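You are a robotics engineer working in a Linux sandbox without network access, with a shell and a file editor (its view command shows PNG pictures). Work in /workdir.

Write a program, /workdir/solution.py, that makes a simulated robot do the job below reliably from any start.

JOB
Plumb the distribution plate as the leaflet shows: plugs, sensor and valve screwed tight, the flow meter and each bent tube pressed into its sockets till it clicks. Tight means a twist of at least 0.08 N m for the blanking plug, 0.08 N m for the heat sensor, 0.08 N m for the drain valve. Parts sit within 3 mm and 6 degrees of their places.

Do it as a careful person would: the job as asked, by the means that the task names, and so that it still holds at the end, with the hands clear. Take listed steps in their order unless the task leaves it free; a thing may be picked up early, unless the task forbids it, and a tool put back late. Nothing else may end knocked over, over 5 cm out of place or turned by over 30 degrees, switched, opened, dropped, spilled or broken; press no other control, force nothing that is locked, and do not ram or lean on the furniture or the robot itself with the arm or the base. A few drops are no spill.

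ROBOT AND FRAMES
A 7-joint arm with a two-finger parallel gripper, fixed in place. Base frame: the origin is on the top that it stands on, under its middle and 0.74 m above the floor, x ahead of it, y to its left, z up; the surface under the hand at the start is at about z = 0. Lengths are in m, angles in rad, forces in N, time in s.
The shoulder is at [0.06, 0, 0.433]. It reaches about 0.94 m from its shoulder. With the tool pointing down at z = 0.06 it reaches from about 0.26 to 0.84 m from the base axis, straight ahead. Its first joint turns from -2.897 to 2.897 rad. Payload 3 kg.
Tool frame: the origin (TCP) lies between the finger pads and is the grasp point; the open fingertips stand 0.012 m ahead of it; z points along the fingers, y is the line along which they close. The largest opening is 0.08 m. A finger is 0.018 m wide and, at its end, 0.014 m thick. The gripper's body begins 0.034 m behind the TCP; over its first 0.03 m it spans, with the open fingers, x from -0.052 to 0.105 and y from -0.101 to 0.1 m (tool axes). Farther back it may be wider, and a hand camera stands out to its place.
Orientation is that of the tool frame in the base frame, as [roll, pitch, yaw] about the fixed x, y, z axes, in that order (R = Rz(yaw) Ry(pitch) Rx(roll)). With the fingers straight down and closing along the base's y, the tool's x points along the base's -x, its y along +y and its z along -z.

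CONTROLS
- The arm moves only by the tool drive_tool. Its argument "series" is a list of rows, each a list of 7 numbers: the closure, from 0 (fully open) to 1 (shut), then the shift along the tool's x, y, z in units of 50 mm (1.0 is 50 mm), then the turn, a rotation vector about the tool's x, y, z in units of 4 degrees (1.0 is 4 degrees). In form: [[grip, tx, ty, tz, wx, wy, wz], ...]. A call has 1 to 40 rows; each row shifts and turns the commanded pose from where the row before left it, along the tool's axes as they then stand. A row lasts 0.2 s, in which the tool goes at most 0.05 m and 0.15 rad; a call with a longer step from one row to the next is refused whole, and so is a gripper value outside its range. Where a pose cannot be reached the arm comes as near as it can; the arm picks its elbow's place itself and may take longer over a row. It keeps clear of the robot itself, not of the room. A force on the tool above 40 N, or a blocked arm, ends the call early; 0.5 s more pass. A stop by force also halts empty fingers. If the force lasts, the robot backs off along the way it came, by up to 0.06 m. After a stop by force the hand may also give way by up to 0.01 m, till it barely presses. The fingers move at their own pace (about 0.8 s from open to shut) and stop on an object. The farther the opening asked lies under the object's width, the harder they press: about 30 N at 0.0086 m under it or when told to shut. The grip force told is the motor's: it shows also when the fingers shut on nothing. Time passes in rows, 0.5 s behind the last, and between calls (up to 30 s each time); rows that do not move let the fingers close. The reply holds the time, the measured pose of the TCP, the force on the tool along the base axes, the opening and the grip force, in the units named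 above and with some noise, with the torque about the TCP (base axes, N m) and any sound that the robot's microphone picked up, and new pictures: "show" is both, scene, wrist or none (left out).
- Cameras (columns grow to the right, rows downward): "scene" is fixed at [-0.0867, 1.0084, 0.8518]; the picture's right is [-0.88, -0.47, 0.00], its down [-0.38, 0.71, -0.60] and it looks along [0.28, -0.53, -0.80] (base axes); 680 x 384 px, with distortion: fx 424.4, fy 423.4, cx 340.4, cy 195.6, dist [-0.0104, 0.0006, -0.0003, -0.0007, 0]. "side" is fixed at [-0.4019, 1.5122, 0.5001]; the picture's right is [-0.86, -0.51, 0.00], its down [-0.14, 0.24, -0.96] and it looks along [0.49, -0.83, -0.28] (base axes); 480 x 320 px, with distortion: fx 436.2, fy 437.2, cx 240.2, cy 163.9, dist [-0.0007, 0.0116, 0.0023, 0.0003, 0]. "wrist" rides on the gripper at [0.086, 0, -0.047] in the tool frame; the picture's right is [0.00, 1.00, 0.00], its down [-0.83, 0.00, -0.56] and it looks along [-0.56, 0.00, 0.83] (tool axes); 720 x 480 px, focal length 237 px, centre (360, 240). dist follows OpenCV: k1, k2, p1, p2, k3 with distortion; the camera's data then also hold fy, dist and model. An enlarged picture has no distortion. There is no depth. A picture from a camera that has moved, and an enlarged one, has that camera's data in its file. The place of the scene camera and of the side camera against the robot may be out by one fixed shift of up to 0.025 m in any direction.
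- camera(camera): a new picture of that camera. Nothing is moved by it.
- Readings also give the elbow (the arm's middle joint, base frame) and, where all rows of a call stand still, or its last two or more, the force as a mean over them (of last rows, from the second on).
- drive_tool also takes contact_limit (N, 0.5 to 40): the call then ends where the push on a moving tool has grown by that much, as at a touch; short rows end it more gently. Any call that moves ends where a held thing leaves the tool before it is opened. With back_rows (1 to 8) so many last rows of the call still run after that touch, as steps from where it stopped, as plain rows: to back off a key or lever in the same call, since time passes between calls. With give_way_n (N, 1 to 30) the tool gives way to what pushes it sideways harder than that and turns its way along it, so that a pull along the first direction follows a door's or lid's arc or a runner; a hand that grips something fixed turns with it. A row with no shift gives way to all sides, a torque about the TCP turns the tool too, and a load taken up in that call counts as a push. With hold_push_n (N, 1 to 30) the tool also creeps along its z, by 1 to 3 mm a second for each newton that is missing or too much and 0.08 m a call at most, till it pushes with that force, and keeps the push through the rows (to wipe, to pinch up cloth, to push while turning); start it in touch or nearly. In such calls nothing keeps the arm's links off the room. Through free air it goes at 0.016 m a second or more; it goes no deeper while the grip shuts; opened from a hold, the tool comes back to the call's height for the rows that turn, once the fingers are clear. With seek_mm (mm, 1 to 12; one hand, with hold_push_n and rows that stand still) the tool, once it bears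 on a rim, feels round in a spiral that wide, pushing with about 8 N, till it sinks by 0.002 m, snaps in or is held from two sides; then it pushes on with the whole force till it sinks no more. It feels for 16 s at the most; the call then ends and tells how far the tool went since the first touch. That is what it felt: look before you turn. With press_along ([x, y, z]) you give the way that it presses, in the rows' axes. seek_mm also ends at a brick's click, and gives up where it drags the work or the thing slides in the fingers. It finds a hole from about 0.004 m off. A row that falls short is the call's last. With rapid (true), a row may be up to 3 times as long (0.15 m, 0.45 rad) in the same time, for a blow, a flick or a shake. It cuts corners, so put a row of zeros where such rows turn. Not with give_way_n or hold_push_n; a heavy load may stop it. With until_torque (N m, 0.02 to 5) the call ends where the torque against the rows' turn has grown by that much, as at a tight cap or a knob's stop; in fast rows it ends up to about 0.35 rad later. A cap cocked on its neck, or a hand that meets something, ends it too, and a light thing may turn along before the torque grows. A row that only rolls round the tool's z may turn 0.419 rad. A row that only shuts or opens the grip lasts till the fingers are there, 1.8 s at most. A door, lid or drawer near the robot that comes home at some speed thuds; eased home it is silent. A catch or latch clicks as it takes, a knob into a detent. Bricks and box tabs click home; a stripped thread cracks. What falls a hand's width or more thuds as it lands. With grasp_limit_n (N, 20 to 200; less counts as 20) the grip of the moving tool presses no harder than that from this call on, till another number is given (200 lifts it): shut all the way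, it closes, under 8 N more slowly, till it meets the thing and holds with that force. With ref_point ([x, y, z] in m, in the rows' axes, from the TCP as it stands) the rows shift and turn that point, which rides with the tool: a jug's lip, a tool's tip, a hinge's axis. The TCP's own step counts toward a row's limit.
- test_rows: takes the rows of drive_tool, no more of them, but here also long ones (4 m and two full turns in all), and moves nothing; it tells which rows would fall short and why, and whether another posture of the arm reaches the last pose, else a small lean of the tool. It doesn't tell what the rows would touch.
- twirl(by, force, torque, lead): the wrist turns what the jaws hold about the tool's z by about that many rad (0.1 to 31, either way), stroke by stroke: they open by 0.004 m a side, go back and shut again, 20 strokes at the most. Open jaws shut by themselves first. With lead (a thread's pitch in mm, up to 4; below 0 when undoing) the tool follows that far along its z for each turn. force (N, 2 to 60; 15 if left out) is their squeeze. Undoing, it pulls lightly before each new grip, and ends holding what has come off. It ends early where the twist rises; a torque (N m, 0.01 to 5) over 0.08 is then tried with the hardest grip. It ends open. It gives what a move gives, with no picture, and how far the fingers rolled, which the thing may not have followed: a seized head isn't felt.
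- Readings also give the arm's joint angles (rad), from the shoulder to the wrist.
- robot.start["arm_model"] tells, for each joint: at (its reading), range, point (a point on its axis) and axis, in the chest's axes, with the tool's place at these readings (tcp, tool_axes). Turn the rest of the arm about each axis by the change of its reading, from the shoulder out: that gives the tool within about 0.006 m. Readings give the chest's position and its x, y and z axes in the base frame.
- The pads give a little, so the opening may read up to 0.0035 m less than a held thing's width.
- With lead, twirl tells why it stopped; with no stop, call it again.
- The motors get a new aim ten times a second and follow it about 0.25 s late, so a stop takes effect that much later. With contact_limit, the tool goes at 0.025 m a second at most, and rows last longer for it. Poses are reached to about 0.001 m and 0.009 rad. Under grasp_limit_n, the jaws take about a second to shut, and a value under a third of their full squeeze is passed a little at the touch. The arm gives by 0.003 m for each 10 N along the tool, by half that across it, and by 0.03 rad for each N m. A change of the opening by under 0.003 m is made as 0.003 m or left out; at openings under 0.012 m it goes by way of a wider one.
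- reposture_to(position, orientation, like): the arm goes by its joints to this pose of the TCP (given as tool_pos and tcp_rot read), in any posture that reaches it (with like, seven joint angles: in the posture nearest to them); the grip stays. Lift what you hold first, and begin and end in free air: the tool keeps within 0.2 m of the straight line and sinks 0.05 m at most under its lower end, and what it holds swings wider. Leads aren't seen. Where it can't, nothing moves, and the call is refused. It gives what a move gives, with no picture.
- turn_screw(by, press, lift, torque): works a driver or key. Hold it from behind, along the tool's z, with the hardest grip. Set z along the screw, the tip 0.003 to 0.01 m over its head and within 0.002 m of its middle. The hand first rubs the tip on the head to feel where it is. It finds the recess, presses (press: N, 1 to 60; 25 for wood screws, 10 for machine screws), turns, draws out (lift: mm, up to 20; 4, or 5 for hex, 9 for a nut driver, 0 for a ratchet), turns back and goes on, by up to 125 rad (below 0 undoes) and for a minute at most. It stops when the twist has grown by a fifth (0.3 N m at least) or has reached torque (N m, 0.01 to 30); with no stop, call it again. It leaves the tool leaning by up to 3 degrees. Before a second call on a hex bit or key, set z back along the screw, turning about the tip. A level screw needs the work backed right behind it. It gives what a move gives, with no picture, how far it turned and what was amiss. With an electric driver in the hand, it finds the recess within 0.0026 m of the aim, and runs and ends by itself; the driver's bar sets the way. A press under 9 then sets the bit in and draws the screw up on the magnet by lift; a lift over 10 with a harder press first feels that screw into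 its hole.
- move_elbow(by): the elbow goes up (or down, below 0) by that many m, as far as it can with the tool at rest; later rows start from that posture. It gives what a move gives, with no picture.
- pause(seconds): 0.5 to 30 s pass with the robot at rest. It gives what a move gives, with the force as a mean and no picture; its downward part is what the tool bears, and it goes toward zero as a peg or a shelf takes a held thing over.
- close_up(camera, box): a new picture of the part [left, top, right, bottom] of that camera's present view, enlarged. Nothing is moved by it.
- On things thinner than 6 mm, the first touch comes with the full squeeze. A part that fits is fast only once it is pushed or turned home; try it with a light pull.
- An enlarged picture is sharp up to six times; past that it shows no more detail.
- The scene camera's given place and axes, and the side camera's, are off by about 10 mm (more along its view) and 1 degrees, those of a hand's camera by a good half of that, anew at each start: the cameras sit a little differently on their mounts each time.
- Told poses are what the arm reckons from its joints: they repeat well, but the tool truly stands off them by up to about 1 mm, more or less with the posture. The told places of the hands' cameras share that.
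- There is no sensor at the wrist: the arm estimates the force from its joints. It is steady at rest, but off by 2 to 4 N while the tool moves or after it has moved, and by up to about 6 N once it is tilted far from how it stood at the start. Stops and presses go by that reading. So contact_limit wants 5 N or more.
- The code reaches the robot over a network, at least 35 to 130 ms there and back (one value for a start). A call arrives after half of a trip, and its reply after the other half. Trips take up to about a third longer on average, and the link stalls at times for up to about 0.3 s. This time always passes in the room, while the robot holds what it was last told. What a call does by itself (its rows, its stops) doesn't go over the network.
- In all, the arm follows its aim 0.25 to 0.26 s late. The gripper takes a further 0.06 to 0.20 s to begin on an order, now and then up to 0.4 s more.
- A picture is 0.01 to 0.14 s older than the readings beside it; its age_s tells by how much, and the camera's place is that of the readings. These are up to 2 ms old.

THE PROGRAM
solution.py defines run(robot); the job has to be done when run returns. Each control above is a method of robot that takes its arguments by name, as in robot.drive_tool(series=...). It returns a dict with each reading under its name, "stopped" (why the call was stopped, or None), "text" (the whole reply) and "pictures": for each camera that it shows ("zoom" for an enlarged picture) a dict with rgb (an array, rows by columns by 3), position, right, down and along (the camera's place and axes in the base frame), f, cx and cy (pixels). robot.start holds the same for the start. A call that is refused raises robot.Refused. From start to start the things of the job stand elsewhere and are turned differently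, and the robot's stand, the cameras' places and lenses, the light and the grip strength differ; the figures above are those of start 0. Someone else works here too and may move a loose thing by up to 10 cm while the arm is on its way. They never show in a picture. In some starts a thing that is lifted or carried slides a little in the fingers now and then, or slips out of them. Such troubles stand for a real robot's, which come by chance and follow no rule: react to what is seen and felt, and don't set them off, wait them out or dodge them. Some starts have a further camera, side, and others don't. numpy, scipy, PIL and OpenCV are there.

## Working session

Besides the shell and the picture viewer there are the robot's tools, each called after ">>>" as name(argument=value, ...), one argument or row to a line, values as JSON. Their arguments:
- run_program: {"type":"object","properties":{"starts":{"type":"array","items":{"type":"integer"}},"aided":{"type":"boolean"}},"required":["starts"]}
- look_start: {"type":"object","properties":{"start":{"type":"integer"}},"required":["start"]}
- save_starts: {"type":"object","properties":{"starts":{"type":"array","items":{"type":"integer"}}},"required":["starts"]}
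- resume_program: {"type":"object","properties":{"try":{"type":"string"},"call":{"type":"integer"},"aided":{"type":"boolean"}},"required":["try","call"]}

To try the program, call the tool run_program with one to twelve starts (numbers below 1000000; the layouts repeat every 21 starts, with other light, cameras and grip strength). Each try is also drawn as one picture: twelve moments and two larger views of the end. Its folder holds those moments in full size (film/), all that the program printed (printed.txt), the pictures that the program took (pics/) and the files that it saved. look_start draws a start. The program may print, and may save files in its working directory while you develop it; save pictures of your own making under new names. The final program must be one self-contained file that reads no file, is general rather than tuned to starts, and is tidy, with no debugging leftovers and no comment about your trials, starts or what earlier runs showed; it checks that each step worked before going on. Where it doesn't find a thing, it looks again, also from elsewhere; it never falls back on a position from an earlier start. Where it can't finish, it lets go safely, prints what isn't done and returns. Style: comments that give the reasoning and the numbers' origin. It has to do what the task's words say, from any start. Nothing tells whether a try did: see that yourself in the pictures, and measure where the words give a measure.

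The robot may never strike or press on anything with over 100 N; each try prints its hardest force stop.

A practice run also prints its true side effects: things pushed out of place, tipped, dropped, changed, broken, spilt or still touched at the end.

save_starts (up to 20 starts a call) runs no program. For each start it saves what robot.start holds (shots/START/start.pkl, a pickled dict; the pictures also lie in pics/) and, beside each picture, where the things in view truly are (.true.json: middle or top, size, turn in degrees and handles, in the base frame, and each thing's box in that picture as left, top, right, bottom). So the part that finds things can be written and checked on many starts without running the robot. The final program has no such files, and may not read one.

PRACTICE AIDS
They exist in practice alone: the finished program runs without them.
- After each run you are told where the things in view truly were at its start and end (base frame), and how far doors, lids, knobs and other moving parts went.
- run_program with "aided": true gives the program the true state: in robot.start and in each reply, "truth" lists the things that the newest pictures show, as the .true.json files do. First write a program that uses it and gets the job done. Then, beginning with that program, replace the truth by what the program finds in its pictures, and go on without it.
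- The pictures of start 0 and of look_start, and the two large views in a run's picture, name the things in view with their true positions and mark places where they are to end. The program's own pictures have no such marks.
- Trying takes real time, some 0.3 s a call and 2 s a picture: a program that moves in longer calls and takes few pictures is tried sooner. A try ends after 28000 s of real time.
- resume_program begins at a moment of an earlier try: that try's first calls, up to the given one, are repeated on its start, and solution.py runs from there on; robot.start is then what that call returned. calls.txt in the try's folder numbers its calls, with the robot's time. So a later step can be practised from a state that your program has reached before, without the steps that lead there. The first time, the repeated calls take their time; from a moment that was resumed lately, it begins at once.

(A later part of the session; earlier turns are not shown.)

```bash
cd /workdir; cat src/10_base.py src/15_plan.py src/40_parts.py src/45_world.py
```

```text
"""Plumbs the distribution plate as its leaflet shows.

1. The hand's camera tours the table. The plate's blue channels calibrate both cameras, and the racks, the
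   leaflet and the loose parts are found by laying models of their outlines on the edges in the pictures.
2. The parts are fitted in the leaflet's order. Each is looked at closely just before it is taken. A grip is
   chosen that is clear both where the part is and at its place; where there is none, the part is first stood
   up or laid down at an open spot, or its neighbour is moved aside.
3. Over its place the part and the holes are measured in one picture, which takes out the arm's error and any
   slip in the fingers. Then it is screwed in till the twist rises or pressed in till it clicks, and its height
   is checked in a last picture.

After any trouble the hand is cleared, what is lost is sought again, and the step is planned anew.
"""
from collections import namedtuple
from functools import cached_property

import cv2
import numpy as np
from scipy.linalg import block_diag
from scipy.ndimage import maximum_filter
from scipy.optimize import least_squares
from scipy.spatial import ConvexHull
from scipy.spatial.transform import Rotation

# ------------------------------------------------------------------------------------------------
# Frames. A pose is a 4 x 4 matrix; lengths are in m, angles in rad.
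# ------------------------------------------------------------------------------------------------

X, Y, Z = np.eye(3)
DEG = np.pi / 180


def frame(R=np.eye(3), p=(0, 0, 0)):
    T = np.eye(4)
    T[:3, :3], T[:3, 3] = R, p
    return T


def inv(T):
    return frame(T[:3, :3].T, -T[:3, :3].T @ T[:3, 3])


def put(T, points):
    return np.asarray(points) @ T[:3, :3].T + T[:3, 3]


def carry(poses, points):
    """The points under each of many poses."""
    return np.asarray(points) @ poses[:, :3, :3].transpose(0, 2, 1) + poses[:, None, :3, 3]


def rot(vector):
    return cv2.Rodrigues(np.asarray(vector, float))[0]


def rotvec(R):
    return Rotation.from_matrix(R).as_rotvec()


def nudge(step):
    """The pose made of a shift and a rotation vector."""
    return frame(rot(step[3:6]), step[:3])


def shifted(T, by):
    return frame(T[:3, :3], T[:3, 3] + by)


def unit(v):
    return v / np.maximum(np.linalg.norm(v, axis=-1, keepdims=True), 1e-12)


def length(v):
    return np.sqrt(np.einsum('...i,...i', v, v))


def wrap(angle):
    return (angle + np.pi) % (2 * np.pi) - np.pi


def swing(a, b):
    """The smallest rotation that takes direction a to direction b."""
    axis = np.cross(a, b)
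    return rot(unit(axis) * np.arctan2(length(axis), a @ b))


def lean(T, axis=2):
    """How far one of the pose's axes is from pointing straight up."""
    return np.arccos(np.clip(T[2, axis], -1, 1))


def apart(A, B):
    """Distance and angle between two poses."""
    return length(A[:3, 3] - B[:3, 3]), length(rotvec(A[:3, :3].T @ B[:3, :3]))


def hand_down(heading):
    """Fingers straight down, with the hand's camera looking toward the heading."""
    return rot(Z * heading) @ np.diag([-1.0, 1.0, -1.0])


def batches(rows, size):
    return [rows[i:i + size] for i in range(0, len(rows), size)]


def spread_out(points, order, gap, most):
    """The first of the points in the given order that are at least gap apart."""
    chosen = []
    while len(order) and len(chosen) < most:
        chosen.append(order[0])
        order = order[length(points[order] - points[order[0]]) > gap]
    return np.array(chosen, int)


class Trouble(Exception):
    """A step did not go as planned; the caller looks again and tries anew."""


class DeadEnd(Trouble):
    """No move is left as things are seen now; only a new look can change that."""


# ------------------------------------------------------------------------------------------------
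# The plate. Its frame lies on the table under its middle: x runs along the columns and y along the
# rows of the leaflet's view from above. Sizes were triangulated from pictures of the hand's camera.
# ------------------------------------------------------------------------------------------------

PITCH = 0.05
PLATE_TOP, PORT_TOP, SOCKET_TOP = 0.026, 0.033, 0.041
SOCKET_RADIUS, PORT_RADIUS = 0.011, 0.0103
CHANNEL_HALF_WIDTH = 0.0085
PORTS = [(0, 0), (2, 0), (3, 0), (5, 0), (5, 3)]
NODES = [(c, r) for c in range(6) for r in range(4) if (c, r) not in [(1, 2), (2, 1), (4, 1)]]
CHANNELS = [((0, 3), (0, 2)), ((1, 3), (2, 3)), ((3, 3), (2, 2)), ((4, 3), (5, 3)), ((5, 3), (5, 2)),
            ((3, 2), (4, 2)), ((0, 1), (0, 0)), ((1, 1), (3, 1)), ((1, 0), (3, 0)), ((4, 0), (5, 0)),
            ((5, 0), (5, 1))]


def node(column_row, z=0.0):
    return np.array([(column_row[0] - 2.5) * PITCH, (column_row[1] - 1.5) * PITCH, z])


# ------------------------------------------------------------------------------------------------
# The parts. Each has its frame between its feet, z up. Sizes were fitted to close pictures.
# ------------------------------------------------------------------------------------------------

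TUBE_RADIUS, BEND_RADIUS = 0.00675, 0.0169
STUB = (0.0063, 0, 0.0047)      # the thread of a screwed part
SEATED = 0.0284                 # height of a part's foot once it is home
ROLL_STEP = 7.5 * DEG           # between the holds round a tube
ROUGH = 1.0                     # the cost of a hold in which the part will shift as the fingers close


class Kind(Model):
    """A sort of part.

    Its colour shows at the points in marks. bars are points and directions along which it has two
    parallel edges, at the distance radius on either side. holds are frames, widths and costs for the
    fingers. turns are the poses that look the same; a part with one foot is round and screwed in.
    """

    def __init__(self, name, pieces, outline, colour, marks, radius, bars, holds, feet, turns):
        super().__init__(pieces, outline)
        self.name, self.colour, self.marks, self.radius = name, colour, np.array(marks), radius
        self.bars, self.holds, self.feet, self.screwed = bars, holds, np.array(feet), len(feet) == 1
        self.turns = np.array([frame(rot(Z * 2 * np.pi * k / turns)) for k in range(turns)])
        self.middle = (self.shape.low + self.shape.high) / 2
        self.size = length(self.shape.high - self.middle)
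        self.skin = self.shape.skin(0.005)

    @cached_property
    def rests(self):
        """The poses in which it stays on a table, from the most upright on.

        These are the faces of its hull from which its weight would not sink if it tipped by 5 degrees.
        """
        downs = ConvexHull(self.skin).equations[:, :3]
        if self.screwed:
            downs[:, :2] = np.outer(length(downs[:, :2]), [0, 1])
        poses = np.array([frame(swing(down + 1e-9 * Y, -Z)) for down in downs])
        poses[:, 2, 3] = -(poses[:, 2, :3] @ self.skin.T).min(1)
        about = self.skin - self.skin.mean(0)
        ups = [Z] + [rot(Z * k * np.pi / 4) @ rot(X * 5 * DEG) @ Z for k in range(8)]
        heights = np.array([-(up @ poses[:, :3, :3] @ about.T).min(1) for up in ups])
        stable = np.flatnonzero(heights[0] < heights.min(0) + 0.00012)
        return poses[spread_out(downs, stable[np.argsort(downs[stable, 2])], 0.3, 8)]

    @cached_property
    def looks(self):
        """Directions all round; for each, 48 contour points with their tangents, and the contour's worth."""
        k = np.arange(160) + 0.5
        z, angle = 1 - k / 80, k * np.pi * (3 - np.sqrt(5))
        directions = np.c_[np.sqrt(1 - z * z) * np.cos(angle), np.sqrt(1 - z * z) * np.sin(angle), z]
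        rows, worth = [], []
        for direction in directions:
            points, tangents, weight = self.contour(self.middle + 0.3 * direction)
            weight = balanced(weight, unit(np.cross(tangents, direction)))
            pick = np.searchsorted(np.cumsum(weight), (np.arange(48) + 0.5) / 48 * weight.sum())
            rows.append(np.r_[points[pick], tangents[pick]])
            worth.append(weight.sum())
        return directions, np.array(rows, np.float32), np.array(worth)


def hold(point, axis, across, width, cost=0.0):
    """A hold: the fingers close across, and the part may still roll about the axis."""
    return frame(np.c_[axis, across, np.cross(axis, across)], point), width, cost


def fitting(name, profile, bore, radius, colour, marks, waists):
    pieces, outline = turned([STUB] + profile)
    outline += [circle(Z * profile[-1][2], bore)] if bore else []
    bars = [bar for wide, low, high in profile if wide > 0.008
            for bar in ((Z * (low + high) / 2, Z), (Z * (low + high) / 2, X), (Z * high, X))]
    holds = [hold(Z * z, Z, X, width) for z, width in waists]
    holds.append(hold(Z * 0.006, Z, X, 2 * profile[0][0], 0.5))     # for a part that stands on its head
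    # In a narrow gap the fingers can only close along the gap, however the part lies.
    skin = Shape(pieces).skin(0.002)
    for slant in np.array([-90, -68, -45, -22, 22, 45, 68, 90]) * DEG:
        across, _, axis = rot(Y * slant).T
        low, high = (skin @ across).min(), (skin @ across).max()
        holds.append(hold(axis * (skin @ axis).mean() + across * (low + high) / 2, axis, across, high - low, ROUGH))
    return Kind(name, pieces, outline, colour, np.outer(marks, Z), radius, bars, holds, [np.zeros(3)], 24)


def feet_frame(a, b):
    """The frame, on the plate, of a part that stands in sockets a and b."""
    a, b = node(a, SEATED), node(b, SEATED)
    return frame(rot(Z * np.arctan2(*(b - a)[1::-1])), (a + b) / 2)


def tube(colour, height, *nodes):
    corners = put(inv(feet_frame(nodes[0], nodes[-1])), [node(nodes[0], SEATED)] +
                  [node(n, SEATED + height) for n in nodes] + [node(nodes[-1], SEATED)])
    pieces, outline = bent(corners, TUBE_RADIUS, BEND_RADIUS)
    marks, bars, holds = [], [], []
    for a, b in zip(corners, corners[1:]):
        along, span = unit(b - a), length(b - a)
        marks += list(spaced(a + along * 0.012, b - along * 0.012, 0.015))
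        bars += [(point, along) for point in spaced(a + along * 0.015, b - along * 0.015, 0.006)]
        if abs(along[2]) < 0.5:                     # the pads keep to the straight part
            side, spots = np.cross(along, Z), [(a + b) / 2 + along * s for s in np.arange(-9, 10) * 0.01
                                               if abs(s) <= span / 2 - BEND_RADIUS - 0.004]
        else:
            side, spots = X, [a * [1, 1, 0] + Z * z for z in height - BEND_RADIUS - np.array([0, 0.004, 0.012, 0.024])
                              if z > 0.015]
        holds += [hold(spot, along, rot(along * roll) @ side, 2 * TUBE_RADIUS)
                  for spot in spots for roll in np.arange(48) * ROLL_STEP]
    if colour == 'silver':          # its legs mirror whatever they stand on
        marks = [mark for mark in marks if mark[2] > height - 0.001]
    return Kind(colour + ' tube', pieces, outline, colour, marks, TUBE_RADIUS, bars, holds, corners[[0, -1]],
                2 if len(nodes) == 2 else 1)


def flow_meter():
    low, high, rounding = np.array([-0.036, -0.014, 0.0195]), np.array([0.036, 0.014, 0.0414]), 0.0022
    pieces = [box(low + rounding * (1 - axis), high - rounding * (1 - axis)) for axis in (X, Y, Z)]
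    outline = [box_edges(low, high, rounding), circle(Z * 0.0418, 0.0125)]
    for x in -PITCH / 2, PITCH / 2:
        peg = turned([(TUBE_RADIUS, 0, low[2])], X * x)
        pieces, outline = pieces + peg[0], outline + peg[1]
    marks = [[x, 0, 0.031] for x in (-0.028, -0.022, 0.022, 0.028)]
    bars = [(np.array([x, y, z]), X) for x in np.arange(-4, 5) * 0.006
            for y, z in ((0, 0.04), (0, 0.021), (0.012, 0.0305))]
    bars += [(np.array([x, 0, 0.041]), Y) for x in (-0.024, 0.024)]         # between its dial and its ends
    bars += [(np.array([x, 0, 0.0305]), along) for x in (-0.036, 0.036) for along in (Y, Z)]        # its end faces
    middle, (long, wide, thick) = (low + high) / 2, high - low
    holds = [row for side in (1, -1) for row in
             [hold(middle + X * x + Z * z, X, Y * side, wide) for x in np.arange(-2, 3) * 0.012 for z in (0, 0.005)] +
             [hold(middle, Y, X * side, long, 0.2), hold(middle, X, Z * side, thick, 0.2)]]
    return Kind('flow meter', pieces, outline, 'black', marks, 0.0125, bars, holds, np.outer([-0.5, 0.5], X * PITCH), 2)


PLUG = fitting('blanking plug', [(0.0091, 0.0047, 0.0157)], 0.003, 0.009,
               'steel', [0.008, 0.013], [(0.009, 0.018), (0.012, 0.018)])
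SENSOR = fitting('heat sensor', [(0.0085, 0.0047, 0.015), (0.0059, 0.015, 0.028)], 0, 0.009,
                 'blue', [0.023, 0.026], [(0.009, 0.017), (0.012, 0.017), (0.022, 0.012)])
VALVE = fitting('drain valve', [(0.0098, 0.0047, 0.0133), (0.0065, 0.0133, 0.016), (0.0103, 0.016, 0.0304),
                                (0.0057, 0.0304, 0.0377)], 0.0042, 0.0103,
                'brass', [0.003, 0.009, 0.019, 0.027, 0.035], [(0.018, 0.0206), (0.023, 0.0206), (0.028, 0.0206)])
METER = flow_meter()
TUBES = [('blue', 0.0403, (4, 0), (4, 2)), ('white', 0.0403, (1, 1), (2, 2)), ('red', 0.0403, (0, 3), (1, 3)),
         ('green', 0.0623, (0, 1), (3, 2)), ('gold', 0.0623, (3, 1), (5, 2)),
         ('silver', 0.0843, (2, 3), (5, 1)), ('orange', 0.0843, (0, 2), (1, 2), (1, 0))]

# The leaflet's steps in their order: a sort of part and its place on the plate.
STEPS = ([(kind, frame(p=node(port, SEATED))) for kind, port in
          [(PLUG, (0, 0)), (PLUG, (3, 0)), (PLUG, (5, 3)), (VALVE, (5, 0)), (SENSOR, (2, 0))]] +
         [(METER, feet_frame((3, 3), (4, 3)))] + [(tube(*row), feet_frame(row[2], row[-1])) for row in TUBES])
KINDS = list(dict.fromkeys(kind for kind, _ in STEPS))

# ------------------------------------------------------------------------------------------------
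# What stands on the table
# ------------------------------------------------------------------------------------------------


class Thing:
    """A model at a pose."""

    def __init__(self, model, pose):
        self.model, self.pose = model, pose
        self.views = []             # the close pictures that the pose was last taken from
        self.troubles = 0           # how often handling it went wrong


def distance(things, points, most=0.02):
    """How far each point is from the things, up to most."""
    flat = points.reshape(-1, 3)
    gap = np.full(len(flat), float(most))
    for thing in things:
        shape = thing.model.shape
        local = put(inv(thing.pose), flat)
        near = np.flatnonzero(((local > shape.low - most) & (local < shape.high + most)).all(1))
        for chunk in batches(near, 4000):
            gap[chunk] = np.minimum(gap[chunk], shape.distance(local[chunk]))
    return gap.reshape(points.shape[:-1])


def clearance(things, points, most=0.02):
    """How far each point is from the things and from the table, up to most."""
    return np.minimum(distance(things, points, most), points[..., 2])


def hides(things, points, eye):
    """Which points the things hide from the eye."""
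    behind = np.zeros(len(points), bool)
    for thing in things if len(points) else ():
        back = inv(thing.pose)
        behind |= thing.model.shape.hides(put(back, points), put(back, eye))
    return behind


def screen(things):
    """A test for the points that the things or the hand hide from a view."""
    def hidden(points, view):
        on_hand = length(view.eye - view.hand[:3, 3]) < 0.12        # then the camera's own box is not in the way
        hand = Thing(Model(fingers(view.opening) + PALM[:1 if on_hand else None]), view.hand)
        return hides([hand, *things], points, view.eye)

    return hidden


def plate_model():
    pieces, outline = [box([-0.15, -0.1, 0], [0.15, 0.1, PLATE_TOP])], []
    for side in 1, -1:                  # the brackets that hold it down
        pieces += [box([side * 0.15, y - 0.012, 0], [side * 0.166, y + 0.012, 0.003]) for y in (0.07, -0.07)]
    for n in NODES:                     # the rim, and the bore at the bottom of its chamfer
        radius, top, bore, depth = (PORT_RADIUS, PORT_TOP, 0.0057, 0.001) if n in PORTS else \
            (SOCKET_RADIUS, SOCKET_TOP, 0.0071, 0.0018)
        pieces.append(rod(node(n, PLATE_TOP), node(n, top - depth), radius))
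        outline += [circle(node(n, top - 0.0004), radius), circle(node(n, top - depth), bore)]
    points, normals = channel_borders()
    return Model(pieces, outline + [lines(points, np.cross(Z, normals))])


def board(size, extra=()):
    low, high = np.array(size) * [-0.5, -0.5, 0], np.array(size) * [0.5, 0.5, 1]
    edges = box_edges(low, high)
    return Model([box(low, high), *extra], [edges[edges[:, 2] > 0]])


LEAFLET_FACE = frame(rot(X * 62 * DEG))


def leaflet_model():
    """A sheet that leans back from its foot on the x axis: its edges, panel lines and the view from above."""
    along = [(-0.21, 0.21, 0), (-0.2, 0.2, 0.007), (-0.2, 0.2, 0.094), (0.083, 0.185, 0.009), (0.083, 0.185, 0.078)]
    upward = [(x, 0, 0.15) for x in (-0.21, -0.067, 0.068, 0.21)] + [(x, 0.009, 0.078) for x in (0.083, 0.185)]
    ends = [[[a, y, 0], [b, y, 0]] for a, b, y in along] + [[[x, a, 0], [x, b, 0]] for x, a, b in upward]
    return Model([box([-0.21, 0, -0.16], [0.21, 0.302, 0], LEAFLET_FACE)],
                 [straight(*put(LEAFLET_FACE, pair)) for pair in ends])


PLATE, LEAFLET = plate_model(), leaflet_model()
# What the hand keeps off is 4 mm wider than the sheet, whose side edges show poorly, and has the stand's ledge.
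LEAFLET_BODY = Model([box([-0.214, 0, -0.16], [0.214, 0.306, 0], LEAFLET_FACE),
                      box([-0.214, -0.005, 0], [0.214, 0.01, 0.006])])
# The wooden racks lie square to the plate. One has a post that props up the orange tube.
BOARDS = [board([0.184, 0.22, 0.02]),
          board([0.19, 0.16, 0.02], [rod([0.075, 0.018, 0.02], [0.075, 0.018, 0.084], 0.005)]),
          board([0.2, 0.036, 0.01])]
# The bench ends at a wall, 0.41 m behind the plate's middle.
WALL = Model([box([-2, 0.41, 0], [2, 1, 2])])
# The slab that the robot is bolted to, its pedestal, the robot's foot and its mast, in the base frame.
STAND = Thing(Model([box([-0.25, -0.1305, 0.065], [0.1475, 0.2165, 0.102]),
                     rod([-0.01, 0.045, 0], [-0.01, 0.045, 0.07], 0.125),
                     rod([0.04, 0, 0.1], [0.04, 0, 0.3], 0.095),
                     rod([-0.2, 0.16, 0.1], [-0.2, 0.16, 1], 0.07)]), np.eye(4))
```

```bash
cd /workdir; cat src/50_find.py; cat dev/util.py dev/plain.py; cat dev/w4.py; ls runs/041_start44 | head -50
```

```text
# ------------------------------------------------------------------------------------------------
# Finding things in a set of views
# ------------------------------------------------------------------------------------------------

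# Hue and its spread in degrees, then the ranges of saturation and of value (the table is 1), as measured.
# Those that stand out most come first.
COLOURS = {'green': (108, 20, 0.35, 1, 0.3, 9), 'red': (4, 10, 0.35, 1, 0.3, 9), 'orange': (25, 5, 0.55, 1, 0.4, 9),
           'blue': (216, 9, 0.45, 1, 0.3, 9), 'gold': (46, 7, 0.52, 1, 0.45, 9), 'brass': (47, 7, 0.33, 1, 0.45, 9),
           'black': (0, 180, 0, 0.3, 0, 0.5), 'white': (0, 180, 0, 0.14, 0.8, 9), 'silver': (0, 180, 0, 0.45, 0.65, 9),
           'steel': (0, 180, 0, 0.2, 0.65, 9), 'wood': (44, 13, 0.24, 0.62, 0.55, 9)}


def likeness(tones, colour):
    """How well hue, saturation and value suit a colour, from 0 to 1."""
    tones, (hue, spread, *limits) = tones * TONE, COLOURS[colour]
    off = abs((tones[..., 0] - hue + 180) % 360 - 180)
    fits = [(spread - off) / 5, (tones[..., 1] - limits[0]) / 0.15, (limits[1] - tones[..., 1]) / 0.15,
            (tones[..., 2] - limits[2]) / 0.2, (limits[3] - tones[..., 2]) / 0.2]
    return np.clip(1 + np.min(fits, 0), 0, 1)


def colour_support(views, points, colour):
    """For each row of points, the share of its sightings that show the colour."""
    total = count = 0
    for view in views:
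        uv = view.pixels(points)
        inside = view.shows(uv)
        total = total + (likeness(sample(view.tones, uv, cv2.INTER_NEAREST), colour) * inside).mean(1)
        count = count + inside.mean(1)
    return total / (count + 0.2)


def edge_support(view, poses, outline):
    """For each pose, the edge strength under its points, and the share of them within the picture.

    outline holds the points, then as many tangents; one set for each pose or one for all.
    """
    seen = (inv(view.pose) @ poses).astype(np.float32)
    points, tangents = np.split(outline @ seen[:, :3, :3].transpose(0, 2, 1), 2, axis=1)
    points = points + seen[:, None, :3, 3]
    flat = points[..., :2] / np.maximum(points[..., 2:], 0.01)
    field, inside = sample_edges(view.soft_edges, flat * view.f + view.centre.astype(np.float32))
    along = doubled(tangents[..., :2] - flat * tangents[..., 2:])
    return -(field * along).sum(2).mean(1), inside.mean(1)


CHANCE = 0.15       # the edge strength that a contour finds in clutter once it is fitted


def rough_score(kind, poses, views):
    """Edges under the contour times the colour within, over the views that show each pose."""
    directions, contours, worth = kind.looks
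    middles = poses[:, :3, :3] @ kind.middle + poses[:, :3, 3]
    total, count = np.zeros((2, len(poses)))
    for view in views:
        shown = np.flatnonzero(view.shows(view.pixels(middles), -30))
        if len(shown):
            toward = np.einsum('nij,ni->nj', poses[shown, :3, :3], view.eye - middles[shown])
            look = (toward @ directions.T).argmax(1)
            strength, share = edge_support(view, poses[shown], contours[look])
            total[shown] += (strength - CHANCE * share) * np.sqrt(worth[look] / worth.mean())
            count[shown] += share
    return (CHANCE + total / (count + 0.7)) * (0.2 + 0.8 * colour_support(views, carry(poses, kind.marks), kind.colour))


def restful(kind, poses, known):
    """1 for poses in which a part can rest, 0.5 if it floats, topples or grazes something, 0 within a known thing."""
    skin = carry(poses, kind.skin)
    gap = clearance(known, skin)
    in_hole = (poses[:, 2, 2:3] > 0.98) & (kind.skin[:, 2] < 0.021) & (skin[..., 2] > 0.001)
    pierce = np.where(in_hole, 0, -gap).max(1) - 0.002
    # On every side of its weight, some point of it has to touch something.
    sides = np.array([rot(Z * k * np.pi / 6)[0] for k in range(12)])
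    out = (skin - skin.mean(1, keepdims=True)) @ sides.T - 3 * np.maximum(gap - 0.002, 0)[..., None]
    topple = -out.max(1).min(1)
    on_its_head = kind.screwed & (poses[:, 2, 2] < -0.8)        # looks much like standing, but hardly comes about
    steady = np.exp(-(np.maximum(pierce, 0) / 0.003) ** 2 - (np.maximum(topple, 0) / 0.005) ** 2)
    apart_from_known = distance(known, carry(poses, kind.marks), 0.001).mean(1) > -0.0015
    return apart_from_known * (0.5 + (0.5 - 0.15 * on_its_head) * steady)


def find_board(model, views, plate):
    """A rack: the place where wood fills its outline and ends there."""
    xs, ys = np.arange(-0.5, 0.5, 0.002), np.arange(-0.3, 0.3, 0.002)
    half = model.shape.half[0]
    wood, count = sum(view.overhead(np.dstack([likeness(view.tones, 'wood'), np.ones(view.size[::-1], np.float32)]),
                                    plate, xs, ys, 2 * half[2]) for view in views).transpose(2, 0, 1)
    size = np.round(half[:2] * 2 / 0.002).astype(int)
    inner, outer = (cv2.boxFilter(wood / (count + 0.1), -1, tuple((size + more).tolist()), normalize=False)
                    for more in (0, 12))
    score = inner / size.prod() - 2 * (outer - inner) / ((size + 12).prod() - size.prod())
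    _, best, _, (i, j) = cv2.minMaxLoc(score)
    sigma = np.array([0.004, 0.004, 1e-4, 1e-4, 1e-4, 0.01])
    pose, found, seen = fit_outline(model, plate @ frame(p=[xs[i], ys[j], 0]), views, screen([]), sigma, 0.003)
    if best < 0.25 or found.sum() < 0.3 * seen.sum():
        raise Trouble('a rack does not show clearly')
    return Thing(model, pose)


def find_leaflet(views, plate):
    """The leaflet behind the plate: its level lines tell its distance and turn, its upright ones the rest."""
    def best(poses, rows):
        outline = np.r_[rows[::4, :3], rows[::4, 3:6]].astype(np.float32)
        strength, share = np.concatenate([np.sum([edge_support(view, some, outline) for view in views], 0)
                                          for some in batches(poses, 500)], 1)
        return poses[np.argsort(-strength / (share + 1))]

    level_lines = LEAFLET.outline[(abs(LEAFLET.outline[:, 3]) > 0.5) & (LEAFLET.outline[:, 0] ** 2 < 0.03)]
    rough = best(np.array([plate @ frame(rot(Z * yaw), Y * y) for y in np.arange(0.11, 0.33, 0.0015)
                           for yaw in np.arange(-20, 20.1, 0.7) * DEG]), level_lines)
    slid = np.array([T @ frame(p=X * x) for T in rough[:20] for x in np.arange(-0.2, 0.2, 0.002)])
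    sigma = np.array([0.004, 0.004, 1e-4, 0.005, 1e-4, 0.02])
    pose, found, seen = fit_outline(LEAFLET, best(slid, LEAFLET.outline)[0], views, screen([]), sigma)
    if found.sum() < 0.25 * seen.sum():
        raise Trouble('the leaflet does not show clearly')
    return Thing(LEAFLET_BODY, pose)


def find_bars(views, plate, region, radii):
    """Points where the views agree on two level, parallel edges at a radius to either side.

    Gives points, directions and strengths for each radius. The views are laid over each other at one
    height after another; only what is at that height stays sharp.
    """
    res, step = 0.002, 15 * DEG
    xs, ys, zs = np.arange(*region[0], res), np.arange(*region[1], res), np.arange(0.007, 0.133, 0.004)
    ways = np.array([rot(Z * k * step)[:2, 0] for k in range(12)], np.float32)
    strength, heading = np.zeros((2, len(radii), len(zs), len(ys), len(xs)), np.uint8)
    for k, z in enumerate(zs):
        field, count = 0, 0.7
        for view in views:
            inside = cv2.erode(view.overhead(np.ones(view.size[::-1], np.float32), plate, xs, ys, z), np.ones((5, 5)))
            field = field + edge_field(view.overhead(view.smooth, plate, xs, ys, z), 3 * view.faint) * inside[..., None]
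            count = count + inside
        edges = [sum(slide(edge, way * s) for s in (-2, -1, 0, 1, 2)) / 5
                 for way in ways for edge in [-field @ doubled(way) / count]]
        for n, radius in enumerate(radii):
            pairs = np.array([np.minimum(*(slide(edge, way[::-1] * [side, -side] * radius / res) for side in (1, -1)))
                              for edge, way in zip(edges, ways)])
            if radius == PLUG.radius:       # a short fitting has edges across it too
                pairs = np.minimum(pairs, 0.1 + 2 * np.roll(pairs, 6, 0))
            best = pairs.argmax(0)
            a, b, c = (np.take_along_axis(pairs, (best[None] + i) % 12, 0)[0] for i in (-1, 0, 1))
            strength[n, k] = np.clip(b * 255, 0, 255)
            heading[n, k] = np.round((best + 0.5 * (a - c) / np.minimum(a - 2 * b + c, -1e-6)) * step / DEG) % 180
    bars = {}
    for radius, volume, degrees in zip(radii, strength, heading):
        k, j, i = np.nonzero((volume == maximum_filter(volume, (3, 5, 5))) & (volume > 15))
        turn = degrees[k, j, i] * DEG
        directions = np.c_[np.cos(turn), np.sin(turn), 0 * turn] @ plate[:3, :3].T
        bars[radius] = put(plate, np.c_[xs[i], ys[j], zs[k]]), directions, volume[k, j, i] / 255
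    return bars


def slide(image, by):
    return cv2.warpAffine(image, np.array([[1, 0, by[0]], [0, 1, by[1]]]), image.shape[::-1])


def guesses(kind, points, directions, piled):
    """All poses that lay one of the part's bars on a found one.

    The part is on the table, a rack or the plate; if it may be piled on others, it can be higher and slope.
    """
    slopes, highest = (np.arange(-2, 3) * 15 * DEG, 0.125) if piled else ([0], 0.045)
    laid = []
    for point, along in kind.bars:
        side = Y if abs(along[2]) > 0.5 else np.cross(Z, along)
        own = inv(frame(np.c_[along, side, np.cross(along, side)], point))
        rolls = [0] if kind.screwed and along[2] else np.arange(24) * 15 * DEG
        laid += [frame(rot(Z * flip) @ rot(Y * slope) @ rot(X * roll)) @ own
                 for flip in (0, np.pi) for slope in slopes for roll in rolls]
    laid = np.array(laid)
    depth = np.concatenate([(some[:, 2, :3] @ kind.skin.T).min(1) + some[:, 2, 3] for some in batches(laid, 2000)])
    poses = [np.zeros((0, 4, 4))]
    for point, along in zip(points, directions):
        low_enough = (point[2] + depth > -0.006) & (point[2] + depth < highest)
        poses.append(frame(np.c_[along, np.cross(Z, along), Z], point) @ laid[low_enough])
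    return np.concatenate(poses).astype(np.float32)


def climb(kind, poses, views, rounds=7):
    """Lets each pose wander to a better score, in ever smaller random steps."""
    chance = np.random.default_rng(0)
    swing_size = min(0.25, 0.005 / kind.size)
    for size in np.geomspace(1, 0.3, rounds):
        steps = chance.normal(size=(len(poses), 16, 6)) * (chance.random((len(poses), 16, 6)) < 0.5)
        steps[:, 0] = 0
        turn = Rotation.from_rotvec(steps[..., 3:].reshape(-1, 3) * swing_size * size).as_matrix()
        moves = np.tile(np.eye(4), (len(turn), 1, 1))
        moves[:, :3, :3] = turn
        moves[:, :3, 3] = steps[..., :3].reshape(-1, 3) * 0.002 * size + kind.middle - turn @ kind.middle
        tries = poses[:, None] @ moves.reshape(-1, 16, 4, 4)
        scores = rough_score(kind, tries.reshape(-1, 4, 4), views).reshape(-1, 16)
        poses = tries[np.arange(len(poses)), scores.argmax(1)]
    return poses, scores.max(1)


def signature(kind, poses):
    """Numbers that are alike for poses that look alike."""
    ends = carry(poses, np.outer([0, 0.02], Z) if kind.screwed else kind.marks[[0, -1]])
    return np.c_[ends.mean(1), abs(ends[:, 0] - ends[:, 1]) / 2, carry(poses, [kind.middle + Z * 0.01])[:, 0]]


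def judge(kind, pose, views, known, reach=0.0012):
    """Fits a pose to the views, and scores it by what shows of it past the known things."""
    near = [view for view in views if view.shows(view.pixels(put(pose, kind.marks))).any()]
    if not near:
        return 0.0, pose
    pose, found, seen = fit_outline(kind, pose, near, screen(known), reach * np.array([2] * 3 + [80] * 3), reach)
    whole = kind.looks[2].mean()
    edges = (found - CHANCE * seen) @ (1 / np.sqrt(seen * whole + 1e-9)) / (np.minimum(3 * seen / whole, 1).sum() + 0.3)
    edges *= 1.25 if kind is VALVE else 1       # its knurls and streaks of light blot out a fifth of its edges
    colour = colour_support(near, put(pose, kind.marks)[None], kind.colour)[0]
    return (CHANCE + edges) * (0.2 + 0.8 * min(1, colour / 0.6)) * restful(kind, pose[None], known)[0], pose


def best_first(rows):
    return sorted(rows, key=lambda row: -row[0])


def find_kind(kind, count, bars, views, known, piled=False):
    """Poses for a sort of part, at places that differ, as rows of score and pose."""
    points, directions, strength = (column[clearance(known, bars[0]) > 0.003] for column in bars)
    if len(points) == 0:
        return []
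    tint = colour_support(views, points[:, None] + (Z * 0.008 if kind is SENSOR else 0), kind.colour)
    most = (100 * count if kind.screwed else 60) // (2 if piled else 1)
    seeds = spread_out(points, np.argsort(-strength * (0.1 + tint)), 0.005, most)
    poses = guesses(kind, points[seeds], directions[seeds], piled)
    if len(poses) == 0:
        return []
    scores = np.concatenate([rough_score(kind, some, views) for some in batches(poses, 2000)])
    poses = poses[np.argsort(-scores)[:6000]].astype(float)
    poses = poses[spread_out(signature(kind, poses), np.arange(len(poses)), 0.004, 400)]
    scores = rough_score(kind, poses, views) * restful(kind, poses, known)
    poses, scores = climb(kind, poses[spread_out(signature(kind, poses), np.argsort(-scores), 0.006, 60)], views)
    scores *= restful(kind, poses, known)
    found = best_first(judge(kind, poses[i], views, known)
                       for i in spread_out(signature(kind, poses), np.argsort(-scores), 0.005, 2 + 4 * count))
    # A fit may have settled on one side's edges only; a wider reach sets that right.
    found = best_first(found + [judge(kind, pose, views, known, 0.003) for _, pose in found[:2]])
    places = np.array([put(pose, kind.middle) for _, pose in found])
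    return [found[i] for i in spread_out(places, np.arange(len(found)), 0.012 if kind.screwed else 0.02, len(found))]
from lib import *
import pickle,time,glob,json,sys
np.set_printoptions(suppress=True,linewidth=200,precision=2)
def unpack(p,seat=Seat()):
    return View({**p,'rgb':cv2.imdecode(p['rgb'],1)},seat.place(p['hand']),p['hand'],p.get('opening',0.08))
def save(name,ims,cols,sc=1):
    h=max(x.shape[0] for x in ims);w=max(x.shape[1] for x in ims);b=[]
    for x in ims:
        if x.ndim==2: x=np.dstack([x]*3)
        y=np.zeros((h,w,3),np.uint8);y[:x.shape[0],:x.shape[1]]=np.clip(x,0,255)
        b.append(y if sc==1 else cv2.resize(y,None,fx=sc,fy=sc,interpolation=cv2.INTER_AREA if sc<1 else cv2.INTER_CUBIC))
    while len(b)%cols: b.append(np.zeros_like(b[0]))
    cv2.imwrite('/workdir/pics/'+name+'.png',np.vstack([np.hstack(b[i:i+cols]) for i in range(0,len(b),cols)])[...,::-1])
def draw(view,model,T,im=None,col=(255,0,255),hidden=None,sc=1):
    im=(view.rgb.copy() if sc==1 else cv2.resize(view.rgb,None,fx=sc,fy=sc,interpolation=cv2.INTER_CUBIC)) if im is None else im
    p,t,w=model.contour(put(inv(T),view.eye))
    if hidden is not None and len(p):
        k=~hidden(put(T,p),view);p,t=p[k],t[k]
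    for a,b in zip(view.pixels(put(T,p-t*.0004)),view.pixels(put(T,p+t*.0004))):
        if abs(a).max()<5000 and abs(b).max()<5000: cv2.line(im,tuple((((a+.5)*sc-.5)*16).astype(int).tolist()),tuple((((b+.5)*sc-.5)*16).astype(int).tolist()),col,1,cv2.LINE_AA,4)
    return im
def nohide(p,v): return np.zeros(len(p),bool)
def kind_of(t):
    return [k for k in KINDS if k.name==t['name'].replace('bent ','')][0]
def true_pose(t):
    k=kind_of(t);H=[T for kk,T in STEPS if kk is k][0]
    R=rot(Z*t['yaw']*DEG)@H[:3,:3]
    return frame(R,[*t['centre'][:2],t['foot_top_z'][0]])
def crop(v,k,T,size=240,hidden=None,txt=''):
    c=v.pixels(put(T,k.middle));h=max(20,length(k.shape.high-k.middle)*1.35*v.f/put(inv(v.pose),put(T,k.middle))[2]);z=size/2/h
    M=np.array([[z,0,size/2-z*c[0]],[0,z,size/2-z*c[1]]])
    w=View(dict(rgb=cv2.warpAffine(v.rgb,M,(size,size),flags=cv2.INTER_CUBIC),f=v.f*z,cx=0,cy=0),v.pose,v.hand,v.opening);w.centre=M@[*v.centre,1]
    im=draw(w,k,T,hidden=hidden);cv2.putText(im,txt,(2,14),0,.5,(255,255,0),1);return im
def bestviews(V,k,T):
    p=put(T,k.middle)
    return sorted([v for v in V if v.shows(v.pixels(p),15)],key=lambda v:length(v.eye-p))
class Fake:
    class Refused(Exception): pass
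    def __init__(s,start): s.start=start
def load(s,run=None):
    f=sorted(glob.glob(f'/workdir/runs/{run or "01[89]"}_start{s}/data.pkl'))[-1]
    d=pickle.load(open(f,'rb'));c=Cell(Fake(d['start']));c.seat.camera,c.seat.drift=d['seat'];c.plate=d['plate']
    c.fixtures=[Thing(m,p) for m,p in zip([STAND.model,WALL,PLATE,LEAFLET_BODY]+BOARDS,d['fix'])]
    return d,c
STARTS=[s for s in range(21,42) if glob.glob(f'/workdir/runs/01[89]_start{s}/data.pkl')]
def error(k,T,truth):
    tr=[t for t in truth if kind_of(t) is k]
    def cen(T):
        H=[P for kk,P in STEPS if kk is k][0][:3,:3];s=k.skin@H.T;return put(T,((s.min(0)+s.max(0))/2)@H)
    return min((length(cen(T)-t['centre'])*1e3,abs(lean(T)/DEG-t['tilt'])) for t in tr)
def pmap(f,xs):
    import multiprocessing as mp
    cv2.setNumThreads(1)
    with mp.Pool(2) as p:
        for r in p.imap(f,xs): yield r
KN={k.name:k for k in KINDS}
def cell_from(f):
    d=pickle.load(open(f,'rb'));c=Cell(Fake(d['start']));c.seat.camera,c.seat.drift=d['seat'];c.plate=d['plate']
    c.fixtures=[STAND]+[Thing(m,p) for m,p in zip([WALL,PLATE,LEAFLET_BODY]+BOARDS,d['fix'][1:])]
    c.loose=[Thing(KN[n],p) for n,p in d['loose']];c.fitted=[Thing(KN[n],p) for n,p in d['fitted']]
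    return c
def ck(run,i=-1): return sorted(glob.glob(f'/workdir/runs/{run}/k*_cell.pkl'))[i]
FIX=['stand','wall','plate','leaflet','b0','b1','b2']
def names(c): return dict(zip(map(id,c.fixtures),FIX))|{id(t):t.model.name for t in c.loose+c.fitted}
def run_survey(run):
    """The cell, survey views and layout truth of a logged try."""
    D=f'/workdir/runs/{run}/';s=int(run.split('start')[1])
    key='/workdir/cache/%s.pkl'%'_'.join('%.4f'%x for x in json.load(open(D+'pics/000_scene.json'))['position'])
    c=cell_from(key);c.loose=[];V=[]
    for f in sorted(glob.glob(D+'pics/*_zoom.json')):
        j=json.load(open(f))
        if abs(j['f']-354.9)>1 or abs(j['cy']-360)>1:
            if len(V)>12 and length(np.array(j['position'])[2:])<.5: break
            continue
        R=Rotation.from_matrix(np.c_[j['right'],j['down'],j['along']]).as_matrix();hand=frame(R,j['position'])@inv(CAMERA)
        V.append(View({**j,'rgb':cv2.imread(f[:-4]+'png')[...,::-1].copy()},c.seat.place(hand),hand,0.08))
    return c,V[1:17],TRUTH[s%21]
try: TRUTH=pickle.load(open('/workdir/dev/truths.pkl','rb'))
except OSError:
    TRUTH={}
    for s in range(21,42):
        f=sorted(glob.glob(f'/workdir/runs/01[89]_start{s}/data.pkl'))
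        if f: TRUTH[s%21]=pickle.load(open(f[-1],'rb'))['truth']
    pickle.dump(TRUTH,open('/workdir/dev/truths.pkl','wb'))
# rebuilds views and cell from the pictures of a plain run
from util import *
from PIL import Image
def picture(run,n):
    f=glob.glob(f'/workdir/runs/{run}/pics/{n:03d}_zoom.json')[0];j=json.load(open(f))
    j['rgb']=np.array(Image.open(f[:-4]+'png').convert('RGB'));return j
def numbers(run): return sorted(int(f.split('/')[-1].split('_')[0]) for f in glob.glob(f'/workdir/runs/{run}/pics/*_zoom.json'))
def told(j):
    R=np.c_[j['right'],j['down'],j['along']];u,_,v=np.linalg.svd(R);return frame(u@v,j['position'])
def onhand(run,n):
    j=json.load(open(f'/workdir/runs/{run}/pics/{n:03d}_zoom.json'));s=json.load(open(f'/workdir/runs/{run}/pics/000_scene.json'))
    return length(np.array(j['position'])-s['position'])>1e-3
def view(run,n,seat=Seat(),opening=OPEN):
    j=picture(run,n);h=told(j)@inv(CAMERA);return View(j,seat.place(h),h,opening)
def cell_of(run,like=21):
    f=f'/tmp/cell_{run}.pkl'
    d,_=load(like);c=Cell(Fake(d['start']))
    if not os.path.exists(f):
        ns=[n for n in numbers(run) if onhand(run,n)][:17];V=[view(run,n) for n in ns]
        s=json.load(open(f'/workdir/runs/{run}/pics/001_scene.json'));s['rgb']=np.array(Image.open(f'/workdir/runs/{run}/pics/001_scene.png').convert('RGB'))
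        _,pl=search_plate(View(s,told(s)));_,pl=match_plate(V[0],pl,.1,np.arange(-6,7)*DEG,.003);V=V[1:]
        seat,pl=calibrate(V,pl);fx=[find_leaflet(V,pl).pose]+[find_board(m,V,pl).pose for m in BOARDS]
        pickle.dump((seat.camera,seat.drift,pl,fx),open(f,'wb'))
    c.seat.camera,c.seat.drift,c.plate,fx=pickle.load(open(f,'rb'))
    c.fixtures=[STAND,Thing(WALL,c.plate),Thing(PLATE,c.plate)]+[Thing(m,p) for m,p in zip([LEAFLET_BODY]+BOARDS,fx)]
    return c
import os
def sheet(run,ns,name,cols=6,size=260):
    ims=[]
    for n in ns:
        im=picture(run,n)['rgb'];im=cv2.resize(im,(size,size*im.shape[0]//im.shape[1]),interpolation=cv2.INTER_AREA);cv2.putText(im,str(n),(2,16),0,.6,(255,0,0),2);ims.append(im)
    save(name,ims,cols)
from w1 import *
import lib
from q1 import say,settle
def one(i):
    c,p,pl=case(i);o=[]
    for n in range(5):
        t=time.time();m=plan_step(c,p,pl);o.append('%s (%ds, %d, %.1f)'%(say(m,p),time.time()-t,PATIENCE-c.patience,c.caution))
        if not m or in_its_holes(p.model,m.goal,pl): break
        if m.blockers:
            for b in m.blockers: c.loose.remove(b)
        p.pose=come_to_rest(p.model,m.goal)
    return '%d '%i+' | '.join(o)
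for r in pmap(one,range(6)): print(r,flush=True)
calls.txt
film
film.png
k0000_cell.pkl
k0046_cell.pkl
k0073_hand.pkl
k0078_hand.pkl
k0091_cell.pkl
k0133_cell.pkl
k0165_cell.pkl
k0193_hand.pkl
k0198_hand.pkl
k0211_cell.pkl
k0252_cell.pkl
k0276_hand.pkl
k0283_cell.pkl
k0321_cell.pkl
k0347_hand.pkl
k0353_cell.pkl
k0382_hand.pkl
k0390_cell.pkl
k0438_cell.pkl
k0462_hand.pkl
k0469_cell.pkl
k0496_hand.pkl
k0503_cell.pkl
k0531_hand.pkl
k0536_hand.pkl
k0546_cell.pkl
k0592_cell.pkl
k0618_hand.pkl
k0625_cell.pkl
k0651_hand.pkl
k0656_hand.pkl
k0665_cell.pkl
k0703_cell.pkl
k0730_hand.pkl
k0735_hand.pkl
k0749_cell.pkl
k0792_cell.pkl
k0816_hand.pkl
k0821_hand.pkl
k0850_cell.pkl
k0888_cell.pkl
k0914_hand.pkl
k0919_hand.pkl
k0951_cell.pkl
k0990_cell.pkl
k1014_hand.pkl
k1021_cell.pkl
```

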